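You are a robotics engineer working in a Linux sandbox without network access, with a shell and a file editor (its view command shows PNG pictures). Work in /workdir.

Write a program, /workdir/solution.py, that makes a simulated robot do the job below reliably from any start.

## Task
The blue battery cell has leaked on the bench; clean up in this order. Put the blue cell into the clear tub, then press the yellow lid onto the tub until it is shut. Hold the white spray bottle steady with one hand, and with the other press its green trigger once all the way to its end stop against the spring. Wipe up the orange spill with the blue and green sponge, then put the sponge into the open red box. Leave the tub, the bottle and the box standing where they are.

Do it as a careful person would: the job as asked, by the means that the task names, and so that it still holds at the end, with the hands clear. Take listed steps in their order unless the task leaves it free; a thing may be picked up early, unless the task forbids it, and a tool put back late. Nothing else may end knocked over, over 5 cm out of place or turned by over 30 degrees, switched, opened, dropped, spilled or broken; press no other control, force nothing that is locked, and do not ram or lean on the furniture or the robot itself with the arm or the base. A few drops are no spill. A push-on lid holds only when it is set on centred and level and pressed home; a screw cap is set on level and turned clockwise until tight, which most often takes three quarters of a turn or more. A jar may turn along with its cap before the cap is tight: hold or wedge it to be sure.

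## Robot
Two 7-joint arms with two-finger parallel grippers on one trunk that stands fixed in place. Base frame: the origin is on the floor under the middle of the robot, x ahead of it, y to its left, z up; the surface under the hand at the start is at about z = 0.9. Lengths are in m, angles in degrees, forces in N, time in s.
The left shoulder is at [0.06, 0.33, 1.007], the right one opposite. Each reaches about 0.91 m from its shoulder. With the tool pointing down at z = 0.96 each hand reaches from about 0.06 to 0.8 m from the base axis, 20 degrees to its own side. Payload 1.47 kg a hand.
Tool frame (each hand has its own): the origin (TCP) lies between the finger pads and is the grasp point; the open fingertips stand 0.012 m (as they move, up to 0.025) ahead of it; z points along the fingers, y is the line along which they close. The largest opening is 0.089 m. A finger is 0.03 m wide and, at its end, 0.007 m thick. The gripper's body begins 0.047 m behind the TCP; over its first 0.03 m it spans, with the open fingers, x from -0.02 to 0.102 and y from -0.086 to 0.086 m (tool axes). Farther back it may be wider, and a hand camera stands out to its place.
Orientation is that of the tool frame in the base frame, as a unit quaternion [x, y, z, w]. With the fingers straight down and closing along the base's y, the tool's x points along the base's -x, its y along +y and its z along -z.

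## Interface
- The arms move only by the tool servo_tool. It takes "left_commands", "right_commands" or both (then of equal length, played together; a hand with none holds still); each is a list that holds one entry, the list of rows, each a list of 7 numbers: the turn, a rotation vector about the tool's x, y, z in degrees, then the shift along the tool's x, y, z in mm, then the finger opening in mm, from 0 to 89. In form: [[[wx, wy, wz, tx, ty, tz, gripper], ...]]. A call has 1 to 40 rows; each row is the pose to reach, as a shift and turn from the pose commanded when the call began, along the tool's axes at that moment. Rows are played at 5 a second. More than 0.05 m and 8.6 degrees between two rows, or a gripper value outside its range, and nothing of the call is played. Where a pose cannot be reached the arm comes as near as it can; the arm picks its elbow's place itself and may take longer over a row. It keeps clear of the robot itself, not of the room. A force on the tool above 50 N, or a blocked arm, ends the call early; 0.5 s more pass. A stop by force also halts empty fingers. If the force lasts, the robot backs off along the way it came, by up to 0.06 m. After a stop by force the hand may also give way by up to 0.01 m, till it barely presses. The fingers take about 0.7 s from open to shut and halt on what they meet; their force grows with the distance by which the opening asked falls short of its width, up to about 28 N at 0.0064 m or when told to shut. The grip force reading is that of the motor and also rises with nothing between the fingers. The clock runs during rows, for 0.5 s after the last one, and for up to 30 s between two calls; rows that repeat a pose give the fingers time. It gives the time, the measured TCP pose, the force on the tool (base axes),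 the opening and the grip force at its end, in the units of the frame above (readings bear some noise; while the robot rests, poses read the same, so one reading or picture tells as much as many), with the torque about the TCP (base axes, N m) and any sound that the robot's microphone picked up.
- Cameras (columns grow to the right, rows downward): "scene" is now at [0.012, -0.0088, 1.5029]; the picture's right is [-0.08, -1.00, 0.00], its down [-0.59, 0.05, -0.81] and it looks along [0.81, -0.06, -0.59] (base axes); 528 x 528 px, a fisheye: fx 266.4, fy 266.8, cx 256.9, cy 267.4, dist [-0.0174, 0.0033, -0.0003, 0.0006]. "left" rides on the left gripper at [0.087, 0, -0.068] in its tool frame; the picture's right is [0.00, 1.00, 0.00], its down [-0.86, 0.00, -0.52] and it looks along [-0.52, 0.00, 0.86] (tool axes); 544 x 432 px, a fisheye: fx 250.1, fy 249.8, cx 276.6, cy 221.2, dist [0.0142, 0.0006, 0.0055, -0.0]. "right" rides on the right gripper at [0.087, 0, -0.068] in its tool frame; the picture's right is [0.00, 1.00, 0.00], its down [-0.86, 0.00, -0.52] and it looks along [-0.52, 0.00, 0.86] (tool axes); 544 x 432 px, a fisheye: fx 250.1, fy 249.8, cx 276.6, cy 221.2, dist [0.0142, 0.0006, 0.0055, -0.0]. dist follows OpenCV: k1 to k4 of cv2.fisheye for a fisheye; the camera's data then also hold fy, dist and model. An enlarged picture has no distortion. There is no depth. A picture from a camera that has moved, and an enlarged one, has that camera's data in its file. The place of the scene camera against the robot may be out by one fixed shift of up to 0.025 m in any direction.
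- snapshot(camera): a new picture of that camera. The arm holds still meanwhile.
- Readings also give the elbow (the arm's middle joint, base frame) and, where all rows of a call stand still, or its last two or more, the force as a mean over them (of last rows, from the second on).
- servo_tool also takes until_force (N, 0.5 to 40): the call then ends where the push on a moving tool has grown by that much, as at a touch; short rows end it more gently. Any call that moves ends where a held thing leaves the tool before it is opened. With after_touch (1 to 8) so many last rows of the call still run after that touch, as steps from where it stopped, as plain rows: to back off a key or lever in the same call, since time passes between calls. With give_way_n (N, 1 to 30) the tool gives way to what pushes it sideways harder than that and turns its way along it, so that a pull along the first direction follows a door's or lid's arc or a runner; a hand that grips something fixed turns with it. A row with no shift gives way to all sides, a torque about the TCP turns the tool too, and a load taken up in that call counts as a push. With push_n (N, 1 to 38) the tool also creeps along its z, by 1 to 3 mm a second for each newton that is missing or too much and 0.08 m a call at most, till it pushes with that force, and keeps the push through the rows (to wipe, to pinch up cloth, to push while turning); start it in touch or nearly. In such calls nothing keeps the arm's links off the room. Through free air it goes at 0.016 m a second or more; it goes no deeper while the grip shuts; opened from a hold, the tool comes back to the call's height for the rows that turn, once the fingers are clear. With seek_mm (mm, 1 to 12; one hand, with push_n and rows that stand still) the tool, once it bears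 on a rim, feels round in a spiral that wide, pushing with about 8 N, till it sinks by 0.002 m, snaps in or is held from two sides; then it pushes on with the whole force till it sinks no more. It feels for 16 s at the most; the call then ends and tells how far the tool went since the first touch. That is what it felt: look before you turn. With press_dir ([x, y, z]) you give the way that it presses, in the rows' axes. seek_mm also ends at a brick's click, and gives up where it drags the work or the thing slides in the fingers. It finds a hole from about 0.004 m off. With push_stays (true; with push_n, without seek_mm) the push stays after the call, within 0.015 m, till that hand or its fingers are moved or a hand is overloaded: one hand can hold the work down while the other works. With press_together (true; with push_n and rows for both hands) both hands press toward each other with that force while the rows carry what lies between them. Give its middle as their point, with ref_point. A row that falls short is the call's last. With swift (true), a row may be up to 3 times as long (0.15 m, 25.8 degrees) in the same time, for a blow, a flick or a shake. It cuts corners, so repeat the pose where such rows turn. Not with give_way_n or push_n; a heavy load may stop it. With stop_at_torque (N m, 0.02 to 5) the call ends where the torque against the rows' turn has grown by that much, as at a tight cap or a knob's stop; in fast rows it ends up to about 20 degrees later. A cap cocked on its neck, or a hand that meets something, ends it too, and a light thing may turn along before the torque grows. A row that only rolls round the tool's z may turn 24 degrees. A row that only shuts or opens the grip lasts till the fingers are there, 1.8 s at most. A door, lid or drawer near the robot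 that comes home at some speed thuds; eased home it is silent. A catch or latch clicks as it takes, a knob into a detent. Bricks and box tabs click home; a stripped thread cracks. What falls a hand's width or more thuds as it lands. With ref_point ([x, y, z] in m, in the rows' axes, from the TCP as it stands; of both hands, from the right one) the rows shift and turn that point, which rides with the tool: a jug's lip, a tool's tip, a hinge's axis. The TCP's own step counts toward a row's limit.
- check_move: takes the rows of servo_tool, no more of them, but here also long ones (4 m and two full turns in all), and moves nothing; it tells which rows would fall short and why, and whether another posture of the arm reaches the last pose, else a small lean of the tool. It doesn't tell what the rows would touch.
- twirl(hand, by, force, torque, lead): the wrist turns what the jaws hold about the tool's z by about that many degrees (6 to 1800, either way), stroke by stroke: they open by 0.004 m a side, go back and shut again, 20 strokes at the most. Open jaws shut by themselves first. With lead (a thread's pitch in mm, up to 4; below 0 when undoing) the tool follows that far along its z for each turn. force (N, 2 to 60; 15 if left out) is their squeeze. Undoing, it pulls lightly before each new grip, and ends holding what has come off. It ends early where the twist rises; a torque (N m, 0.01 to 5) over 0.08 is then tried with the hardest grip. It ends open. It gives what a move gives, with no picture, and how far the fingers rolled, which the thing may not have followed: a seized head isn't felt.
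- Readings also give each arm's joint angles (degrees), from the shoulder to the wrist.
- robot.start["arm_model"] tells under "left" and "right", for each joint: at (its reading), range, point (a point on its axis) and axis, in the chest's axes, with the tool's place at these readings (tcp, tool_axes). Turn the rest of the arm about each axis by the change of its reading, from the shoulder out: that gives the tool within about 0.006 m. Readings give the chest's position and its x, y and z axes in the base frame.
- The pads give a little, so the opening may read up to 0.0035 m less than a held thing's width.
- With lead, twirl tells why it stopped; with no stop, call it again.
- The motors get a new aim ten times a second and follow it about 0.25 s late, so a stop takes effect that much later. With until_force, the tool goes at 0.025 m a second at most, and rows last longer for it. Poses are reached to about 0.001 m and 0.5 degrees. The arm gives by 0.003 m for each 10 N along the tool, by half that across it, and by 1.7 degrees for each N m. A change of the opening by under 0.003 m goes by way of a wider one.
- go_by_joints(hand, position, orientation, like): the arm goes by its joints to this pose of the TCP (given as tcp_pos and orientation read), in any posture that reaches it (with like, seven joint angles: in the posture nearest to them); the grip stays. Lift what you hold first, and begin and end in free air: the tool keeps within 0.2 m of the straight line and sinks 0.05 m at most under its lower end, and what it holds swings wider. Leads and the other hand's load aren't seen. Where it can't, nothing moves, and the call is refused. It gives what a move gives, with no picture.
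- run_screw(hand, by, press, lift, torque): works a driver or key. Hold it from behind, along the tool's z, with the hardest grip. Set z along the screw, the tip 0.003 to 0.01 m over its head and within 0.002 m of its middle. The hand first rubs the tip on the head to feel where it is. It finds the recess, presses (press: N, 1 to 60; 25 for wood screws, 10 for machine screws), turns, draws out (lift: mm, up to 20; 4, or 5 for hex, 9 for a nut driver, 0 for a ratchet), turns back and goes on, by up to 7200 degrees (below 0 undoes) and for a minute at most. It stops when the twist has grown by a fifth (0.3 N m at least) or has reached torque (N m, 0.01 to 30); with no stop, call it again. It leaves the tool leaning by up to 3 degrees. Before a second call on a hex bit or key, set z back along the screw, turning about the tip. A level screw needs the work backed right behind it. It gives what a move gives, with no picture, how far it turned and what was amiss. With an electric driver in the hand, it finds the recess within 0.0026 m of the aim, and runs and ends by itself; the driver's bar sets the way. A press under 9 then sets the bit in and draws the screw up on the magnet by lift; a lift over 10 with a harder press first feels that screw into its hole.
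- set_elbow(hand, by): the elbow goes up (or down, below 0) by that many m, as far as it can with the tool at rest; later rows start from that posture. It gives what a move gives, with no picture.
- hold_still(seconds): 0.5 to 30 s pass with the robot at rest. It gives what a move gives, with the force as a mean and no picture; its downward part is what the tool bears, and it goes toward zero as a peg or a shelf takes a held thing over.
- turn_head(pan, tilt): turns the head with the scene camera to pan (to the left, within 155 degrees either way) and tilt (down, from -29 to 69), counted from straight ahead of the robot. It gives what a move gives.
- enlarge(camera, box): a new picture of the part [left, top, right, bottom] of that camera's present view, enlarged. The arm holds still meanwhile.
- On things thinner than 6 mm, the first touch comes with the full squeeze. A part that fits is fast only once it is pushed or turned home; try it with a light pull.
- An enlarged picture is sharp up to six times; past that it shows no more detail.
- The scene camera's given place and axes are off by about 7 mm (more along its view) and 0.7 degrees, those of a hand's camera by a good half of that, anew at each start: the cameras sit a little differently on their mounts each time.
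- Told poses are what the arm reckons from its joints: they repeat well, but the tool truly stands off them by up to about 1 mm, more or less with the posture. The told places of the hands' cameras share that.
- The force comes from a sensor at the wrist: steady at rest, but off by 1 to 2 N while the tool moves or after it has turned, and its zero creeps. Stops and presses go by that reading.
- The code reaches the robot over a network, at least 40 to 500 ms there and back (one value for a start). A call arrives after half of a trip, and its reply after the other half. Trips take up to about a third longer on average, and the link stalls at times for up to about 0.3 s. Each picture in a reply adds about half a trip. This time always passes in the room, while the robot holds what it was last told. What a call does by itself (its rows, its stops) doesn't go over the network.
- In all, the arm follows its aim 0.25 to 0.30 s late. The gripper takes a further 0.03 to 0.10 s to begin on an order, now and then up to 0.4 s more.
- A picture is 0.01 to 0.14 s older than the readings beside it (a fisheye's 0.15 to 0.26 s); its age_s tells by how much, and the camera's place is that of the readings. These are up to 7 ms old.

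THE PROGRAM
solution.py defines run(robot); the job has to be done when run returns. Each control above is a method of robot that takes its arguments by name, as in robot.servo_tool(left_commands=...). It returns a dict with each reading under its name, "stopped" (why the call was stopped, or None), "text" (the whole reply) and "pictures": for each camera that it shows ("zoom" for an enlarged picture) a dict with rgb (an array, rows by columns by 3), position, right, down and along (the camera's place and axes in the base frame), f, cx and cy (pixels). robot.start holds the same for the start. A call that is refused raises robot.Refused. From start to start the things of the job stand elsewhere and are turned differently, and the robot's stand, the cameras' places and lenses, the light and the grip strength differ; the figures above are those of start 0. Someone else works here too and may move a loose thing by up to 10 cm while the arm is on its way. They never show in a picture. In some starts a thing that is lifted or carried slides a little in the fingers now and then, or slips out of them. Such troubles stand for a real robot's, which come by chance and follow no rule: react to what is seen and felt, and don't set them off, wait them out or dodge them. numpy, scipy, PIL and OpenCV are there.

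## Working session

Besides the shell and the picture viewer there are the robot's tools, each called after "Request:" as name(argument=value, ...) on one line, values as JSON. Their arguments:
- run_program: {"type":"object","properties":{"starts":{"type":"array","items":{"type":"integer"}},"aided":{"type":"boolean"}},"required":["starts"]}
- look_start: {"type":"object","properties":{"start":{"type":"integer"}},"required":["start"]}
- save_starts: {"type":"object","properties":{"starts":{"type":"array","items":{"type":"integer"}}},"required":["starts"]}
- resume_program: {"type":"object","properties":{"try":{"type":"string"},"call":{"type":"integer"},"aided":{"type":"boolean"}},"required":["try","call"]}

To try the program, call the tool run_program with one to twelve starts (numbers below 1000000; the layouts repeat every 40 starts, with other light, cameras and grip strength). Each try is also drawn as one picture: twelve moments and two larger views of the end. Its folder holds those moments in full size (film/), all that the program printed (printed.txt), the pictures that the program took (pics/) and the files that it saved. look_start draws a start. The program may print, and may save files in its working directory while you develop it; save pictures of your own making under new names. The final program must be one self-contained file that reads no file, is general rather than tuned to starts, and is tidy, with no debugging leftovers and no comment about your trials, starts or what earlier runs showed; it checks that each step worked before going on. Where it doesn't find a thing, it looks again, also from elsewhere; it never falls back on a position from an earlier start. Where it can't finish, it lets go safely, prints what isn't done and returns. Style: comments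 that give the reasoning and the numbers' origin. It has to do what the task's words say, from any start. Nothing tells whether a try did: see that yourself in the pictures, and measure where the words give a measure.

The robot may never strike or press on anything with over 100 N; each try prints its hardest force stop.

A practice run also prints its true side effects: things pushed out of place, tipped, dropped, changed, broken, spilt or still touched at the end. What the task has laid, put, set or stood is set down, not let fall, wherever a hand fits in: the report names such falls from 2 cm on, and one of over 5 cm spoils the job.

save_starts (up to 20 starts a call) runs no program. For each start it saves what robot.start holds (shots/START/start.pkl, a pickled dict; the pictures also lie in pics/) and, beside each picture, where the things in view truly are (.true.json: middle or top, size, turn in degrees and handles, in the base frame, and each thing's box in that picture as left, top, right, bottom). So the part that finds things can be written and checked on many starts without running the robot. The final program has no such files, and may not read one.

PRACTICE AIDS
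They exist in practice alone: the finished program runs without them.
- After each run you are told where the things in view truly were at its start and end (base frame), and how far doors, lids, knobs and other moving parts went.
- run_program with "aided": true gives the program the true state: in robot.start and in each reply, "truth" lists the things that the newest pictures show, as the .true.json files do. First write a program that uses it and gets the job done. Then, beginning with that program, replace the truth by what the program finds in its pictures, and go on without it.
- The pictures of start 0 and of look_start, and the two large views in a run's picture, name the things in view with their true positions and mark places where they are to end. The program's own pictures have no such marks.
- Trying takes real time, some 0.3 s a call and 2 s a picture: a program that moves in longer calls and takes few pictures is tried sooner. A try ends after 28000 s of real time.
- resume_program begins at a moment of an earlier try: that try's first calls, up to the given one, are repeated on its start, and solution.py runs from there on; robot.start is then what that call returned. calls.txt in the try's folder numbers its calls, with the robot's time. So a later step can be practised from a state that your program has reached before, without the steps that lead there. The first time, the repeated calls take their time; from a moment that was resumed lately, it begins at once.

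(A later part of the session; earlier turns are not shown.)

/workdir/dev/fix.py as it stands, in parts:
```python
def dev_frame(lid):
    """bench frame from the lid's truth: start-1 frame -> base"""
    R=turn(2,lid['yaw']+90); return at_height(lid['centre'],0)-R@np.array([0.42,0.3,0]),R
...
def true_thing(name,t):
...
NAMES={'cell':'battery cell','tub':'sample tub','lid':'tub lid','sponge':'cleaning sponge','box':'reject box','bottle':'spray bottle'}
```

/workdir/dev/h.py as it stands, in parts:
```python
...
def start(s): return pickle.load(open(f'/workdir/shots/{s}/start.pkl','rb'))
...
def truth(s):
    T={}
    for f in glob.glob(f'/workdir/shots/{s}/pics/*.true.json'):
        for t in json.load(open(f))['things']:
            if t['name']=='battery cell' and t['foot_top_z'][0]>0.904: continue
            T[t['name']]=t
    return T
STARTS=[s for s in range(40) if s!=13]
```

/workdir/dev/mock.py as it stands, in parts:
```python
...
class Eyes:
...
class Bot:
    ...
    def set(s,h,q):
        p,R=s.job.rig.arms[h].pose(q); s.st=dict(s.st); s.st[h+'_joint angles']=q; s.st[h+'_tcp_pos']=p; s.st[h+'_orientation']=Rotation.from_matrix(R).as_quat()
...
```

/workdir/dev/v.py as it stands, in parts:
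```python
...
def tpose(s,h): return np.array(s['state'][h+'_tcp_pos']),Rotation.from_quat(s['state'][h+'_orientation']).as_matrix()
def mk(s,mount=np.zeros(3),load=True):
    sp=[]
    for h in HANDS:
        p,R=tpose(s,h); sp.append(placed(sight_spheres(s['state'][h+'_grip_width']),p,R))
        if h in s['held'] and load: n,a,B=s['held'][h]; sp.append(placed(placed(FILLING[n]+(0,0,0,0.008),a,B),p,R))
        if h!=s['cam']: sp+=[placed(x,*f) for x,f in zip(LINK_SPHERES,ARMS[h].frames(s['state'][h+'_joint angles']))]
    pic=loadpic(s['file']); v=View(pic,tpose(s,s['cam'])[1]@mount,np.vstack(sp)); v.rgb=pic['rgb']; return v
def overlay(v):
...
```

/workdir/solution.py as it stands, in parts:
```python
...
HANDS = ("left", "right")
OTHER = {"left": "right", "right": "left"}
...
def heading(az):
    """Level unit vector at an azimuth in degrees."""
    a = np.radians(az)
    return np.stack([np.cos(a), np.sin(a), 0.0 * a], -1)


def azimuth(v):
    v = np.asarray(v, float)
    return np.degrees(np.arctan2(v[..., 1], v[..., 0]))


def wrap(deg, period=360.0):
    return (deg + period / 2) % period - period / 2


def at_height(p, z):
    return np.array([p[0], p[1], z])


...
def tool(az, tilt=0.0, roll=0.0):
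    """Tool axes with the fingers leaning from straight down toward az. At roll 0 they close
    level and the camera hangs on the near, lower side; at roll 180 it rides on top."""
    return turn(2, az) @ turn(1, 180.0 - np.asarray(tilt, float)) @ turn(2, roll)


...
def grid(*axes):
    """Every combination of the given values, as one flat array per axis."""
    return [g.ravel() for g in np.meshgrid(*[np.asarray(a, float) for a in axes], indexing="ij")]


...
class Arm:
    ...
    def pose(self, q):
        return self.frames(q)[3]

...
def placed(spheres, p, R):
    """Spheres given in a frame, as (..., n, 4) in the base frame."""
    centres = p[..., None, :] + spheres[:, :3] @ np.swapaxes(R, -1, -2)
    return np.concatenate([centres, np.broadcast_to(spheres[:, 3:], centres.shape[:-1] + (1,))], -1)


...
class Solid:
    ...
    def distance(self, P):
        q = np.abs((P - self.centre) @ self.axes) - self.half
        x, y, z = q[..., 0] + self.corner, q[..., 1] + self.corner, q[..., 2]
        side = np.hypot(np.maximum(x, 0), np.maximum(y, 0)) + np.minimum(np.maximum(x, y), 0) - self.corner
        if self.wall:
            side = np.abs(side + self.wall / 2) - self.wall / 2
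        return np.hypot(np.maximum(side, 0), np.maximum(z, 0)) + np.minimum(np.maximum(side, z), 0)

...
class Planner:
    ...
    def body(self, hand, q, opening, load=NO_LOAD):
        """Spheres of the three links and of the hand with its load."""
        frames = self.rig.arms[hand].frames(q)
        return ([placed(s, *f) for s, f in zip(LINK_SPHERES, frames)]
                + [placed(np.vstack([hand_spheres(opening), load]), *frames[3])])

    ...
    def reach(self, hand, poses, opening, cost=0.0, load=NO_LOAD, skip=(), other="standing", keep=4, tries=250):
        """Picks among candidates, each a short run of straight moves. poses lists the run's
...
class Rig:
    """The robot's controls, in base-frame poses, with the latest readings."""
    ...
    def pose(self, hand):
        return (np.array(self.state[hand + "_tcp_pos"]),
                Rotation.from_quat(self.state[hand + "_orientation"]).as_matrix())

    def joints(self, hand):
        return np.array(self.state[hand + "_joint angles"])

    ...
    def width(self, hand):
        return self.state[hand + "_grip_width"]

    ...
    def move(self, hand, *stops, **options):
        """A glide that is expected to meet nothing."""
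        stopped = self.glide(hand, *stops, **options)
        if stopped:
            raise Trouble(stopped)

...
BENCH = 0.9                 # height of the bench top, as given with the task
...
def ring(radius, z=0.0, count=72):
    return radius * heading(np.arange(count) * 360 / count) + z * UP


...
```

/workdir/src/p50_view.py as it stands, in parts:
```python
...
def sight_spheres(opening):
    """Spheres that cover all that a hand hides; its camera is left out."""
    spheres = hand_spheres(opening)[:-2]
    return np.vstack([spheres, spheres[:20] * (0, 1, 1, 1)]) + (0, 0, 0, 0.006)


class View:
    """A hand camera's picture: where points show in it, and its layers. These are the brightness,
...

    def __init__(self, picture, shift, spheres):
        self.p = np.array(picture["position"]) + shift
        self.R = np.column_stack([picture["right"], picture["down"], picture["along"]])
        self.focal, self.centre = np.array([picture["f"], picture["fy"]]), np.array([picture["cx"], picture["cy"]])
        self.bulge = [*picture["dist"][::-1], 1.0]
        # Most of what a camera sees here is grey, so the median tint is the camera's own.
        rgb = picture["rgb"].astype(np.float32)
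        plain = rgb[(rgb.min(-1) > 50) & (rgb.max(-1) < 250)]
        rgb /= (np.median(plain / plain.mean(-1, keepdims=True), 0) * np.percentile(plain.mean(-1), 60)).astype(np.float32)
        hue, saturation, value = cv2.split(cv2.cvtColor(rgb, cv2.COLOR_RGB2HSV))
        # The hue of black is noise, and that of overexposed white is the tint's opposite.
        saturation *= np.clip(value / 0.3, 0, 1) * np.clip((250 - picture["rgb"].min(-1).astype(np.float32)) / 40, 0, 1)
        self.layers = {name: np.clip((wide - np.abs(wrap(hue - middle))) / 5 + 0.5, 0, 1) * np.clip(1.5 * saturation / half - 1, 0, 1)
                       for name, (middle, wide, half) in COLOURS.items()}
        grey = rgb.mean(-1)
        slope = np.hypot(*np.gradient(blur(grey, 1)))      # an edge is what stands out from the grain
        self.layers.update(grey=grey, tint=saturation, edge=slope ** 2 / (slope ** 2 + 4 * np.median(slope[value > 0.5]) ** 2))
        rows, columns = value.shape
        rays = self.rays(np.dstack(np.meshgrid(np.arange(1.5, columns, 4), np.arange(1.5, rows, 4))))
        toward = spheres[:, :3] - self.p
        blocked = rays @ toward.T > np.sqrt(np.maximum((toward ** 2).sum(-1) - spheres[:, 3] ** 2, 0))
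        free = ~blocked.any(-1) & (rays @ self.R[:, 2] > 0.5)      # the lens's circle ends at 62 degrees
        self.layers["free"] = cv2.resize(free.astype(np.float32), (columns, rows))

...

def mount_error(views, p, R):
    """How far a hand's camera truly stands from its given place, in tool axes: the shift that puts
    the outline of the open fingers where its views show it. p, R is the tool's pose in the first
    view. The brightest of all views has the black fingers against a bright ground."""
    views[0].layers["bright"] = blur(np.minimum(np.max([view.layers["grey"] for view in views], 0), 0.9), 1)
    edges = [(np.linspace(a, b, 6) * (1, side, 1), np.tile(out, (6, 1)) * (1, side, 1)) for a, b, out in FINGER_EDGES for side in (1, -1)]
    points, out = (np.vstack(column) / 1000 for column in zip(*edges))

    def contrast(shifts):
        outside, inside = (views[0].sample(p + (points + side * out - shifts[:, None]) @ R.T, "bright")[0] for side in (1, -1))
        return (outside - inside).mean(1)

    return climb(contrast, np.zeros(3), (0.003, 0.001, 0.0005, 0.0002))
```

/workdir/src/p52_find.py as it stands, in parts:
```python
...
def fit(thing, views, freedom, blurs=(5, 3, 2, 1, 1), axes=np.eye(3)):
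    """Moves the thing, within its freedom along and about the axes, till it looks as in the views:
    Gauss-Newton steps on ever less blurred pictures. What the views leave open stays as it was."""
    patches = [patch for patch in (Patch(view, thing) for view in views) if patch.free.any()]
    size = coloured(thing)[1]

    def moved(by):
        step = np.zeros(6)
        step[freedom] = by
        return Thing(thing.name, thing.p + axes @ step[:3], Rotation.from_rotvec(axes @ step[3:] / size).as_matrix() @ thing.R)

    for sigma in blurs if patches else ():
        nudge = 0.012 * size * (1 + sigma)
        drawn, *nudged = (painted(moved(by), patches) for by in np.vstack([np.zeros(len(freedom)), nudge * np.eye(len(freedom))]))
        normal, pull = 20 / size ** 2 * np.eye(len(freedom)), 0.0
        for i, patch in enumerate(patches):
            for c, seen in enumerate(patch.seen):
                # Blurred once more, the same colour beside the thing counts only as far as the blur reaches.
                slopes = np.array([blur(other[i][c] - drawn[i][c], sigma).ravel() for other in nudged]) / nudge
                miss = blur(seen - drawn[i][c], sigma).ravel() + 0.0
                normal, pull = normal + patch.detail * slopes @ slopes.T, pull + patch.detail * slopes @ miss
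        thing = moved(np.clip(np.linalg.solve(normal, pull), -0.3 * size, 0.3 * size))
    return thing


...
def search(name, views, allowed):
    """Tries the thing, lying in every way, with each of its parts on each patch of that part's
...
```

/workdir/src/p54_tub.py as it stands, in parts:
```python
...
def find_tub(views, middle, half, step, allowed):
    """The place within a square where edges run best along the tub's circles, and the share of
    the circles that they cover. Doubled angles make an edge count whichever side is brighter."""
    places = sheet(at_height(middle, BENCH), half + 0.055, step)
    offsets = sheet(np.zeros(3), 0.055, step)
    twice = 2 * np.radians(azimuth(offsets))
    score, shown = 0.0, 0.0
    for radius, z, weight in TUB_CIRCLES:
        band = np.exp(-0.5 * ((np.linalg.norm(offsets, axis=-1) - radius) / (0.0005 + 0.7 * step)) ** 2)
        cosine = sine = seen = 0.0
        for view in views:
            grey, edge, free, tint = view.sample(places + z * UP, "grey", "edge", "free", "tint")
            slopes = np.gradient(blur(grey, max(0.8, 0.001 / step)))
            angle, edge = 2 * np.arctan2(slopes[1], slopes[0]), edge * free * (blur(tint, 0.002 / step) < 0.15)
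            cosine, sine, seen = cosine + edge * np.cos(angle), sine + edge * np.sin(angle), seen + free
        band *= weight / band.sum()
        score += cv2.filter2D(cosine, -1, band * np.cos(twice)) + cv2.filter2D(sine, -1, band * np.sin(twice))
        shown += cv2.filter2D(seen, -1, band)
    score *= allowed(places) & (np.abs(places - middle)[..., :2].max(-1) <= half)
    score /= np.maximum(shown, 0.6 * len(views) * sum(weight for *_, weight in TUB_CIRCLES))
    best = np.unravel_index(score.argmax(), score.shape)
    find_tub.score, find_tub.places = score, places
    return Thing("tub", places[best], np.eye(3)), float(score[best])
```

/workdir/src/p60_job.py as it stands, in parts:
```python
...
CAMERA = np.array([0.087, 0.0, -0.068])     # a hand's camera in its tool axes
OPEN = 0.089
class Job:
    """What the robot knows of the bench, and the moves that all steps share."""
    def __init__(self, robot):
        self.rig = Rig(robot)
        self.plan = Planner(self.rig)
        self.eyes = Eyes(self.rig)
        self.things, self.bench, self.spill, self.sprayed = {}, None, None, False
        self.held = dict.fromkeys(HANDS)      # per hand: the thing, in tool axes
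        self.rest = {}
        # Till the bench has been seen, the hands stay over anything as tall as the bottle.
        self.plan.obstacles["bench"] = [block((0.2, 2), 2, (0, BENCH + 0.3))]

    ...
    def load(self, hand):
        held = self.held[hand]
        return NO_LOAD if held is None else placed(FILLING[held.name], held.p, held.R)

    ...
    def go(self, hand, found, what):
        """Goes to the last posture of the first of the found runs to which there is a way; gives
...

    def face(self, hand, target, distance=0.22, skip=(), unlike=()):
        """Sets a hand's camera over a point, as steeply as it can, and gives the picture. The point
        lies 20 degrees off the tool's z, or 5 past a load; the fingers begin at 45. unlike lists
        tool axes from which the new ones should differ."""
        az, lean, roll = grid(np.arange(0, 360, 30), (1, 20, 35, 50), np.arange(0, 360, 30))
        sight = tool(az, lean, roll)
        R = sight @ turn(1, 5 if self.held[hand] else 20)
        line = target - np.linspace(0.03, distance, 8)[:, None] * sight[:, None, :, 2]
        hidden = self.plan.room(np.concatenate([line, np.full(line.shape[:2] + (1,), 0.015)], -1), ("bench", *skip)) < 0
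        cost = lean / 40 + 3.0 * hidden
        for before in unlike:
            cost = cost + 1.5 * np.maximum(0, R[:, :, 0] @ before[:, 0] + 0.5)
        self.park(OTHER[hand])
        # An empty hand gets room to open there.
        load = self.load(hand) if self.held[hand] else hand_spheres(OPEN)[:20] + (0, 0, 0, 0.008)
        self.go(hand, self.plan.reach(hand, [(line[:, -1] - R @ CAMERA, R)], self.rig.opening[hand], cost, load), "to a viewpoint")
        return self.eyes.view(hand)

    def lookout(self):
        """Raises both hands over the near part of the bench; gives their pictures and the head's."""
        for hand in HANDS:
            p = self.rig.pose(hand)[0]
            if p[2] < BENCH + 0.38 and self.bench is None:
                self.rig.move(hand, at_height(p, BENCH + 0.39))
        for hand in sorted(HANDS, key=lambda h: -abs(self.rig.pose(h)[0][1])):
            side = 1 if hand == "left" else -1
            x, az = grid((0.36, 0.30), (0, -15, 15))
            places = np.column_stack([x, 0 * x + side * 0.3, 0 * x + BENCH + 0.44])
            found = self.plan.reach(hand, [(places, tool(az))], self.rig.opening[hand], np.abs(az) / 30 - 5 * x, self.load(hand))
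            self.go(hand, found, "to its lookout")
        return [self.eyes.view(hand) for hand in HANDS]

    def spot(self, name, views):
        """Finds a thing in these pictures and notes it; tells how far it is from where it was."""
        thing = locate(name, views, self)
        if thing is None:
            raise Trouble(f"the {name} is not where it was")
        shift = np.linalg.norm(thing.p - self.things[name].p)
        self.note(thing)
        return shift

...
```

View /tmp/m.png

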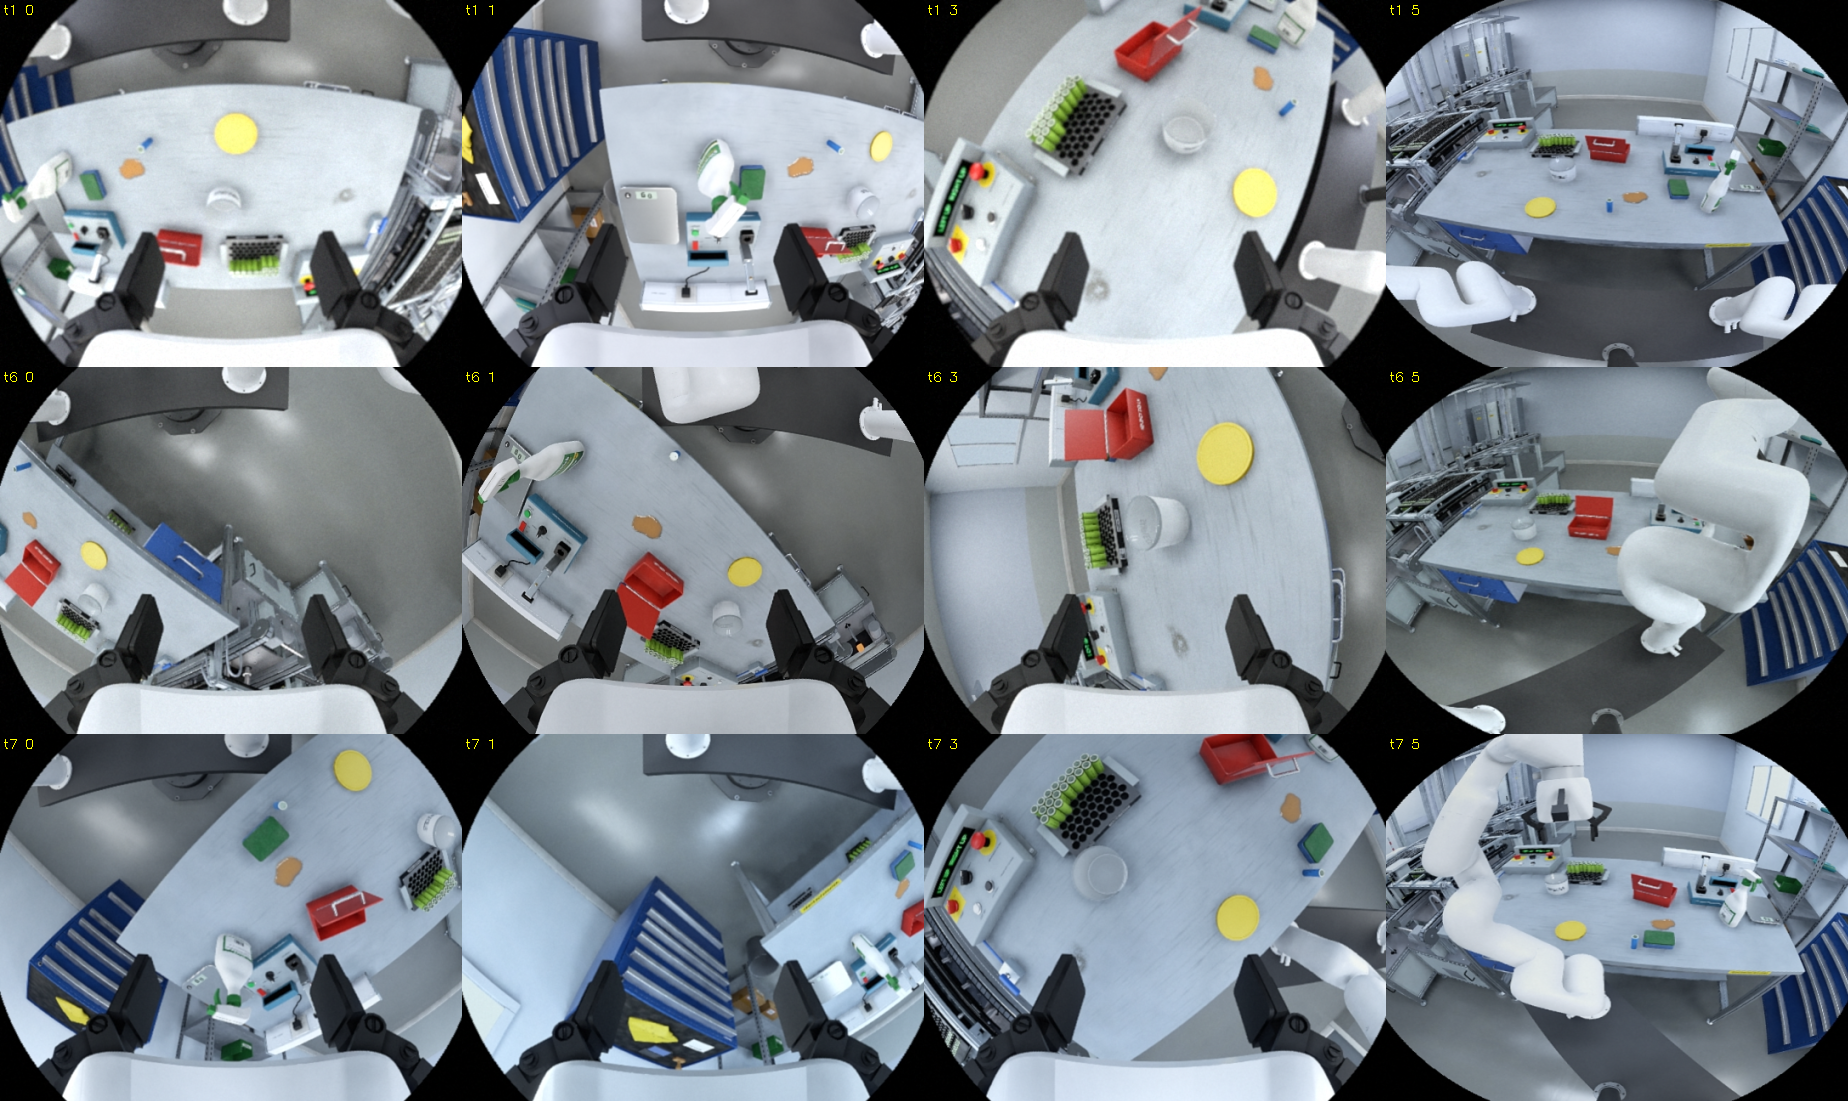

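```bash
cd /workdir
python3 - <<'E'
import re
f='src/p50_view.py'; s=open(f).read()
s=s.replace('''    def __init__(self, picture, shift, spheres):
        self.p = np.array(picture["position"]) + shift
''','''    def __init__(self, picture, tool_pose, mount, spheres):
        self.tool = tool_pose
        self.p = np.array(picture["position"]) + tool_pose[1] @ mount
''')
s=s.replace('''def mount_error(views, p, R):''','''def mount_error(views):''')
s=s.replace('''where its views show it. p, R is the tool's pose in the first
    view. The brightest of all views has the black fingers against a bright ground."""
''','''where its views show it. The brightest of all views has the
    black fingers against a bright ground."""
    p, R = views[0].tool
''')
open(f,'w').write(s)
f='src/p52_find.py'; s=open(f).read()
s=s.replace('''                # Blurred once more, the same colour beside the thing counts only as far as the blur reaches.
''','').replace(".ravel() + 0.0",".ravel()")
open(f,'w').write(s)
f='src/p54_tub.py'; s=open(f).read()
s=s.replace("    find_tub.score, find_tub.places = score, places\n","")
open(f,'w').write(s)
f='dev/v.py'; s=open(f).read()
s=s.replace("View(pic,tpose(s,s['cam'])[1]@mount,np.vstack(sp))","View(pic,tpose(s,s['cam']),mount,np.vstack(sp))")
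open(f,'w').write(s)
f='src/p60_job.py'; s=open(f).read()
a=s.index("    def lookout(self):"); b=s.index("    def spot(self")
s=s[:a]+s[b:]
s=s.replace("        self.eyes = Eyes(self.rig)\n","        self.mount = {hand: np.zeros(3) for hand in HANDS}\n")
s=s.replace('''    def face(self, hand''','''    def view(self, hand):
        """A picture of a hand's camera. Pictures are a quarter of a second old, hence the pause."""
        self.rig.call("hold_still", seconds=0.5)
        picture = self.rig.call("snapshot", camera=hand)["pictures"][hand]
        spheres = self.plan.body(OTHER[hand], self.rig.joints(OTHER[hand]), OPEN)
        spheres.append(placed(np.vstack([sight_spheres(self.rig.width(hand)), self.load(hand) + (0, 0, 0, 0.008)]), *self.rig.pose(hand)))
        return View(picture, self.rig.pose(hand), self.mount[hand], np.vstack(spheres))

    def face(self, hand''')
s=s.replace("self.eyes.view(","self.view(")
open(f,'w').write(s)
for f in ('src/p72_lid.py','src/p74_spray.py'):
    s=open(f).read(); s=re.sub(r"    job.eyes.view\(hand\)\n","",s); open(f,'w').write(s)
E
cat > src/p62_survey.py <<'E'

# ---------------------------------------------------------------- looking over the bench

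def scan(job, hand, cameras, R, cost):
    """Takes a hand's camera to the best of these places and gives three pictures from there,
    7 cm apart in a triangle, so that an edge of any direction shows its distance."""
    places, corners = cameras - R @ CAMERA, ring(0.04, 0, 3)
    found = job.plan.reach(hand, [(places + corner, R) for corner in corners], job.rig.opening[hand], cost, job.load(hand))
    i = job.go(hand, found, "to a lookout")
    views = [job.view(hand)]
    for corner in corners[1::-1]:
        job.rig.move(hand, (places[i] + corner, R[i]))
        views.append(job.view(hand))
    return views


def near_lookout(job, hand):
    """Fingers down, half a metre over the near edge: this shows the near half of the bench."""
    x, y, az = grid((0.28, 0.22), (0.3, 0.36), (0, -15, 15))
    cameras = np.column_stack([x, y * (1 if hand == "left" else -1), 0 * x + BENCH + 0.5])
    return scan(job, hand, cameras, tool(az), np.abs(az) / 30 + 5 * (y - x))


def far_lookout(job, hand, middle):
    """Camera on top and as far out as the arm goes, to one side of the middle: the far half."""
    ahead, aside, tilt, az = grid(np.arange(-0.2, 0.11, 0.05), (0.28, 0.2, 0.1), (30, 40, 50), (0, -20, 20))
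    way = azimuth(middle)
    cameras = at_height(middle, BENCH + 0.48) + ahead[:, None] * heading(way) + aside[:, None] * heading(way + (90 if hand == "left" else -90))
    return scan(job, hand, cameras, tool(way + az, tilt, 180), tilt / 40 + np.abs(az) / 40 - 8 * (ahead + aside))


def within_reach(places):
    return np.abs(np.linalg.norm(places[..., :2], axis=-1) - 0.65) < 0.5


def survey(job):
    for hand in HANDS:
        p = job.rig.pose(hand)[0]
        job.rig.move(hand, at_height(p, max(p[2], BENCH + 0.39)), opening=OPEN)
    stations = {hand: [near_lookout(job, hand)] for hand in sorted(HANDS, key=lambda h: -abs(job.rig.pose(h)[0][1]))}
    views = [own[0][0] for own in stations.values()]
    found = [search(name, views, within_reach) for name in ("lid", "sponge", "box")]
    middle = np.mean([thing.p for thing, quality in found if quality > 0.5] or [(0.55, 0, BENCH)], 0)
    for hand in sorted(HANDS, key=lambda h: np.linalg.norm(middle - job.rig.arms[h].shoulder)):
        stations[hand].append(far_lookout(job, hand, middle))
E
cat > dev/log.py <<'E'
import pickle,time,traceback
np.set_printoptions(precision=4,suppress=True,linewidth=200)
LOG=open('log.txt','w'); SHOTS=[]; TRUTH={}; STATE={'n':0,'step':'start'}
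def log(*a): print(*a,file=LOG,flush=True)
def upd(r):
    T=r.get('truth') or []
    for t in T:
        if t['name']=='tub lid' and 'tray' not in STATE: o,R=dev_frame(t); STATE['tray']=(o+R@[0.835,0.36,0])[:2]
    for t in T:
        if t['name']=='battery cell' and 0.9045<t['foot_top_z'][0]<0.912 and np.linalg.norm(np.array(t['centre'][:2])-STATE.get('tray',np.array(t['centre'][:2])))<0.13: continue
        o=TRUTH.get(t['name'])
        if o and (np.linalg.norm(np.array(o['centre'])-t['centre'])>0.0015 or o.get('now')!=t.get('now')): log('      moved',t['name'],o['centre'],'->',t['centre'],'tilt',t.get('tilt'),'yaw',t.get('yaw'),t.get('now',''))
        TRUTH[t['name']]=t
_call=Rig.call
def call(s,name,**a):
    r=_call(s,name,**a); STATE['n']+=1
    h=a.get('hand') or ('left' if 'left_commands' in a else 'right' if 'right_commands' in a else None)
    if h and h+'_tcp_pos' in r:
        extra=[l for l in r['text'].split('\n') if not l.startswith(('t:','left_','right_','chest','head','left joints','right joints','stopped in'))]
        dq=np.abs(np.array(r[h+'_joint angles'])-a['like']).max().round() if 'like' in a else ''
        log(STATE['n'],name[:5],h[0],r['t'],r[h+'_tcp_pos'],'F',r[h+'_force'],'w',r[h+'_grip_width'],r[h+'_finger_force'],dq,(r['stopped'] or '')[:120],*extra)
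    elif name!='hold_still': log(STATE['n'],name,a,len(SHOTS))
    upd(r); return r
Rig.call=call
_view=Job.view
def view(job,cam):
    v=_view(job,cam); v.index=len(SHOTS)
    SHOTS.append(dict(n=STATE['n'],cam=cam,step=STATE['step'],by=[f.name for f in traceback.extract_stack()[-6:-1]],truth=dict(TRUTH),mount=job.mount[cam],
        things={k:(t.p,t.R) for k,t in job.things.items()},
        state={k:v for k,v in job.rig.state.items() if k not in('pictures','truth','text')},held={h:(v.name,v.p,v.R) for h,v in job.held.items() if v}))
    pickle.dump(SHOTS,open('shots.pkl','wb')); return v
Job.view=view
_note=Job.note
def note(job,t):
    T=TRUTH.get(NAMES[t.name]); e=''
    if T: T=true_thing(t.name,T); e=f"err {np.round(1000*(t.p-T.p))} {wrap(azimuth(t.R[:,0])-azimuth(T.R[:,0]),180 if t.name=='sponge' else 360):.0f}"
    log('   note',t.name,t.p,f'{azimuth(t.R[:,0]):.0f} up {t.R[2].round(1)}',f"q {getattr(t,'quality',0):.2f}",e); _note(job,t)
Job.note=note
_persist=persist
def persist(job,what,step):
    STATE['step']=step.__name__; STATE['job']=job; log('==',step.__name__,f'cpu {time.process_time():.0f}')
    if step.__name__=='survey': upd(job.rig.robot.start)
    def logged(job):
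        try: return step(job)
        except Trouble: log(traceback.format_exc()); raise
    return _persist(job,what,logged)
E
cat > dev/ub.sh <<'E'
cd /workdir; cat src/p*.py dev/fix.py dev/log.py $1 > solution.py; python3 -c "import ast;ast.parse(open('/workdir/solution.py').read())"
E
cat > /tmp/x.py <<'E'
def run(robot):
    job=Job(robot); STATE['step']='survey'; upd(robot.start); survey(job)
E
sh dev/ub.sh /tmp/x.py
cat > dev/m2.py <<'E'
# dry run of the survey's motions
import mock
from mock import *
exec(open('/workdir/src/p62_survey.py').read(),mock.__dict__)
for n in [int(a) for a in sys.argv[1:]] or STARTS:
    T=truth(n); bot=Bot(start(n)); job=Job(bot); bot.job=job; bot.warn=set(); bot.step='survey'; cams=[]
    job.view=lambda h:cams.append((h,job.rig.pose(h)[0]+job.rig.pose(h)[1]@CAMERA,job.rig.pose(h)[1][:,2]))
    mock.search=lambda k,v,a:(true_thing(k,T[NAMES[k]]),1) if NAMES[k] in T else (None,0)
    t=time.time()
    try: mock.survey(job)
    except Trouble as e: print(e)
    print(n,*[f'{h[0]} {p.round(2)} {np.degrees(np.arccos(-z[2])):.0f}' for h,p,z in cams[6::3]],'deg',int(bot.deg),bot.warn or '',f'{time.time()-t:.0f}s')
E
cd dev; python3 m2.py
```

```text
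0 l [0.52 0.42 1.38] 30 r [ 0.59 -0.14  1.38] 40 deg 374  0s
1 l [0.63 0.34 1.38] 40 r [ 0.61 -0.23  1.38] 40 deg 354  0s
2 l [0.62 0.29 1.38] 40 r [ 0.62 -0.27  1.38] 40 deg 359  0s
3 r [ 0.61 -0.34  1.38] 30 l [0.63 0.22 1.38] 40 deg 402  0s
4 l [0.59 0.33 1.38] 30 r [ 0.62 -0.23  1.38] 40 deg 368  0s
5 l [0.61 0.44 1.38] 40 r [ 0.58 -0.15  1.38] 30 deg 412 {'short:survey'} 0s
6 r [ 0.54 -0.69  1.38] 30 l [ 0.57 -0.06  1.38] 50 deg 384  0s
7 l [0.15 0.72 1.38] 30 r [0.45 0.15 1.38] 40 deg 403 {'short:survey'} 0s
8 l [0.6  0.31 1.38] 30 r [ 0.6  -0.25  1.38] 30 deg 387  0s
9 l [0.6  0.3  1.38] 30 r [ 0.6  -0.26  1.38] 30 deg 382  0s
10 l [0.54 0.31 1.38] 30 r [ 0.61 -0.24  1.38] 40 deg 361  0s
11 l [0.61 0.34 1.38] 30 r [ 0.59 -0.23  1.38] 30 deg 393  0s
12 l [0.6  0.32 1.38] 30 r [ 0.61 -0.24  1.38] 40 deg 393  0s
14 l [0.61 0.25 1.38] 30 r [ 0.61 -0.31  1.38] 30 deg 368  0s
15 l [0.62 0.32 1.38] 40 r [ 0.58 -0.25  1.38] 30 deg 359  0s
16 l [0.6  0.29 1.38] 30 r [ 0.59 -0.27  1.38] 30 deg 369  0s
17 l [0.6  0.28 1.38] 30 r [ 0.59 -0.28  1.38] 30 deg 359  0s
18 l [0.59 0.43 1.38] 30 r [ 0.6  -0.15  1.38] 40 deg 353  0s
19 l [0.62 0.38 1.38] 40 r [ 0.58 -0.2   1.38] 30 deg 358  0s
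20 l [0.62 0.33 1.38] 40 r [ 0.59 -0.24  1.38] 30 deg 371  0s
21 l [0.48 0.33 1.38] 30 r [ 0.57 -0.23  1.38] 30 deg 367  0s
22 l [0.61 0.28 1.38] 30 r [ 0.59 -0.28  1.38] 30 deg 372  0s
23 l [0.59 0.42 1.38] 30 r [ 0.59 -0.16  1.38] 40 deg 365  0s
24 l [0.61 0.35 1.38] 30 r [ 0.59 -0.22  1.38] 30 deg 363  0s
25 r [ 0.59 -0.35  1.38] 30 l [0.62 0.21 1.38] 40 deg 374  0s
26 r [ 0.62 -0.32  1.38] 40 l [0.63 0.24 1.38] 40 deg 367  0s
27 l [0.62 0.26 1.38] 40 r [ 0.63 -0.3   1.38] 40 deg 356  0s
28 l [0.63 0.27 1.38] 40 r [ 0.6  -0.29  1.38] 30 deg 380  0s
29 l [0.61 0.3  1.38] 30 r [ 0.61 -0.26  1.38] 40 deg 371  0s
30 l [0.54 0.41 1.38] 30 r [ 0.6  -0.15  1.38] 40 deg 402 {'short:survey'} 0s
31 l [0.6  0.28 1.38] 30 r [ 0.62 -0.28  1.38] 40 deg 393  0s
32 l [0.59 0.4  1.38] 30 r [ 0.58 -0.18  1.38] 30 deg 340  0s
33 r [ 0.59 -0.36  1.38] 30 l [0.63 0.2  1.38] 40 deg 356  0s
34 r [ 0.54 -0.47  1.38] 30 l [0.58 0.1  1.38] 30 deg 379  0s
35 l [0.58 0.39 1.38] 30 r [ 0.61 -0.18  1.38] 40 deg 373 {'short:survey'} 0s
36 r [ 0.63 -0.37  1.38] 40 l [0.63 0.2  1.38] 40 deg 376  0s
37 l [0.61 0.35 1.38] 30 r [ 0.6  -0.22  1.38] 40 deg 352  0s
38 r [ 0.6  -0.36  1.38] 30 l [0.59 0.2  1.38] 30 deg 407  0s
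39 l [0.62 0.29 1.38] 30 r [ 0.61 -0.27  1.38] 30 deg 352  0s
```

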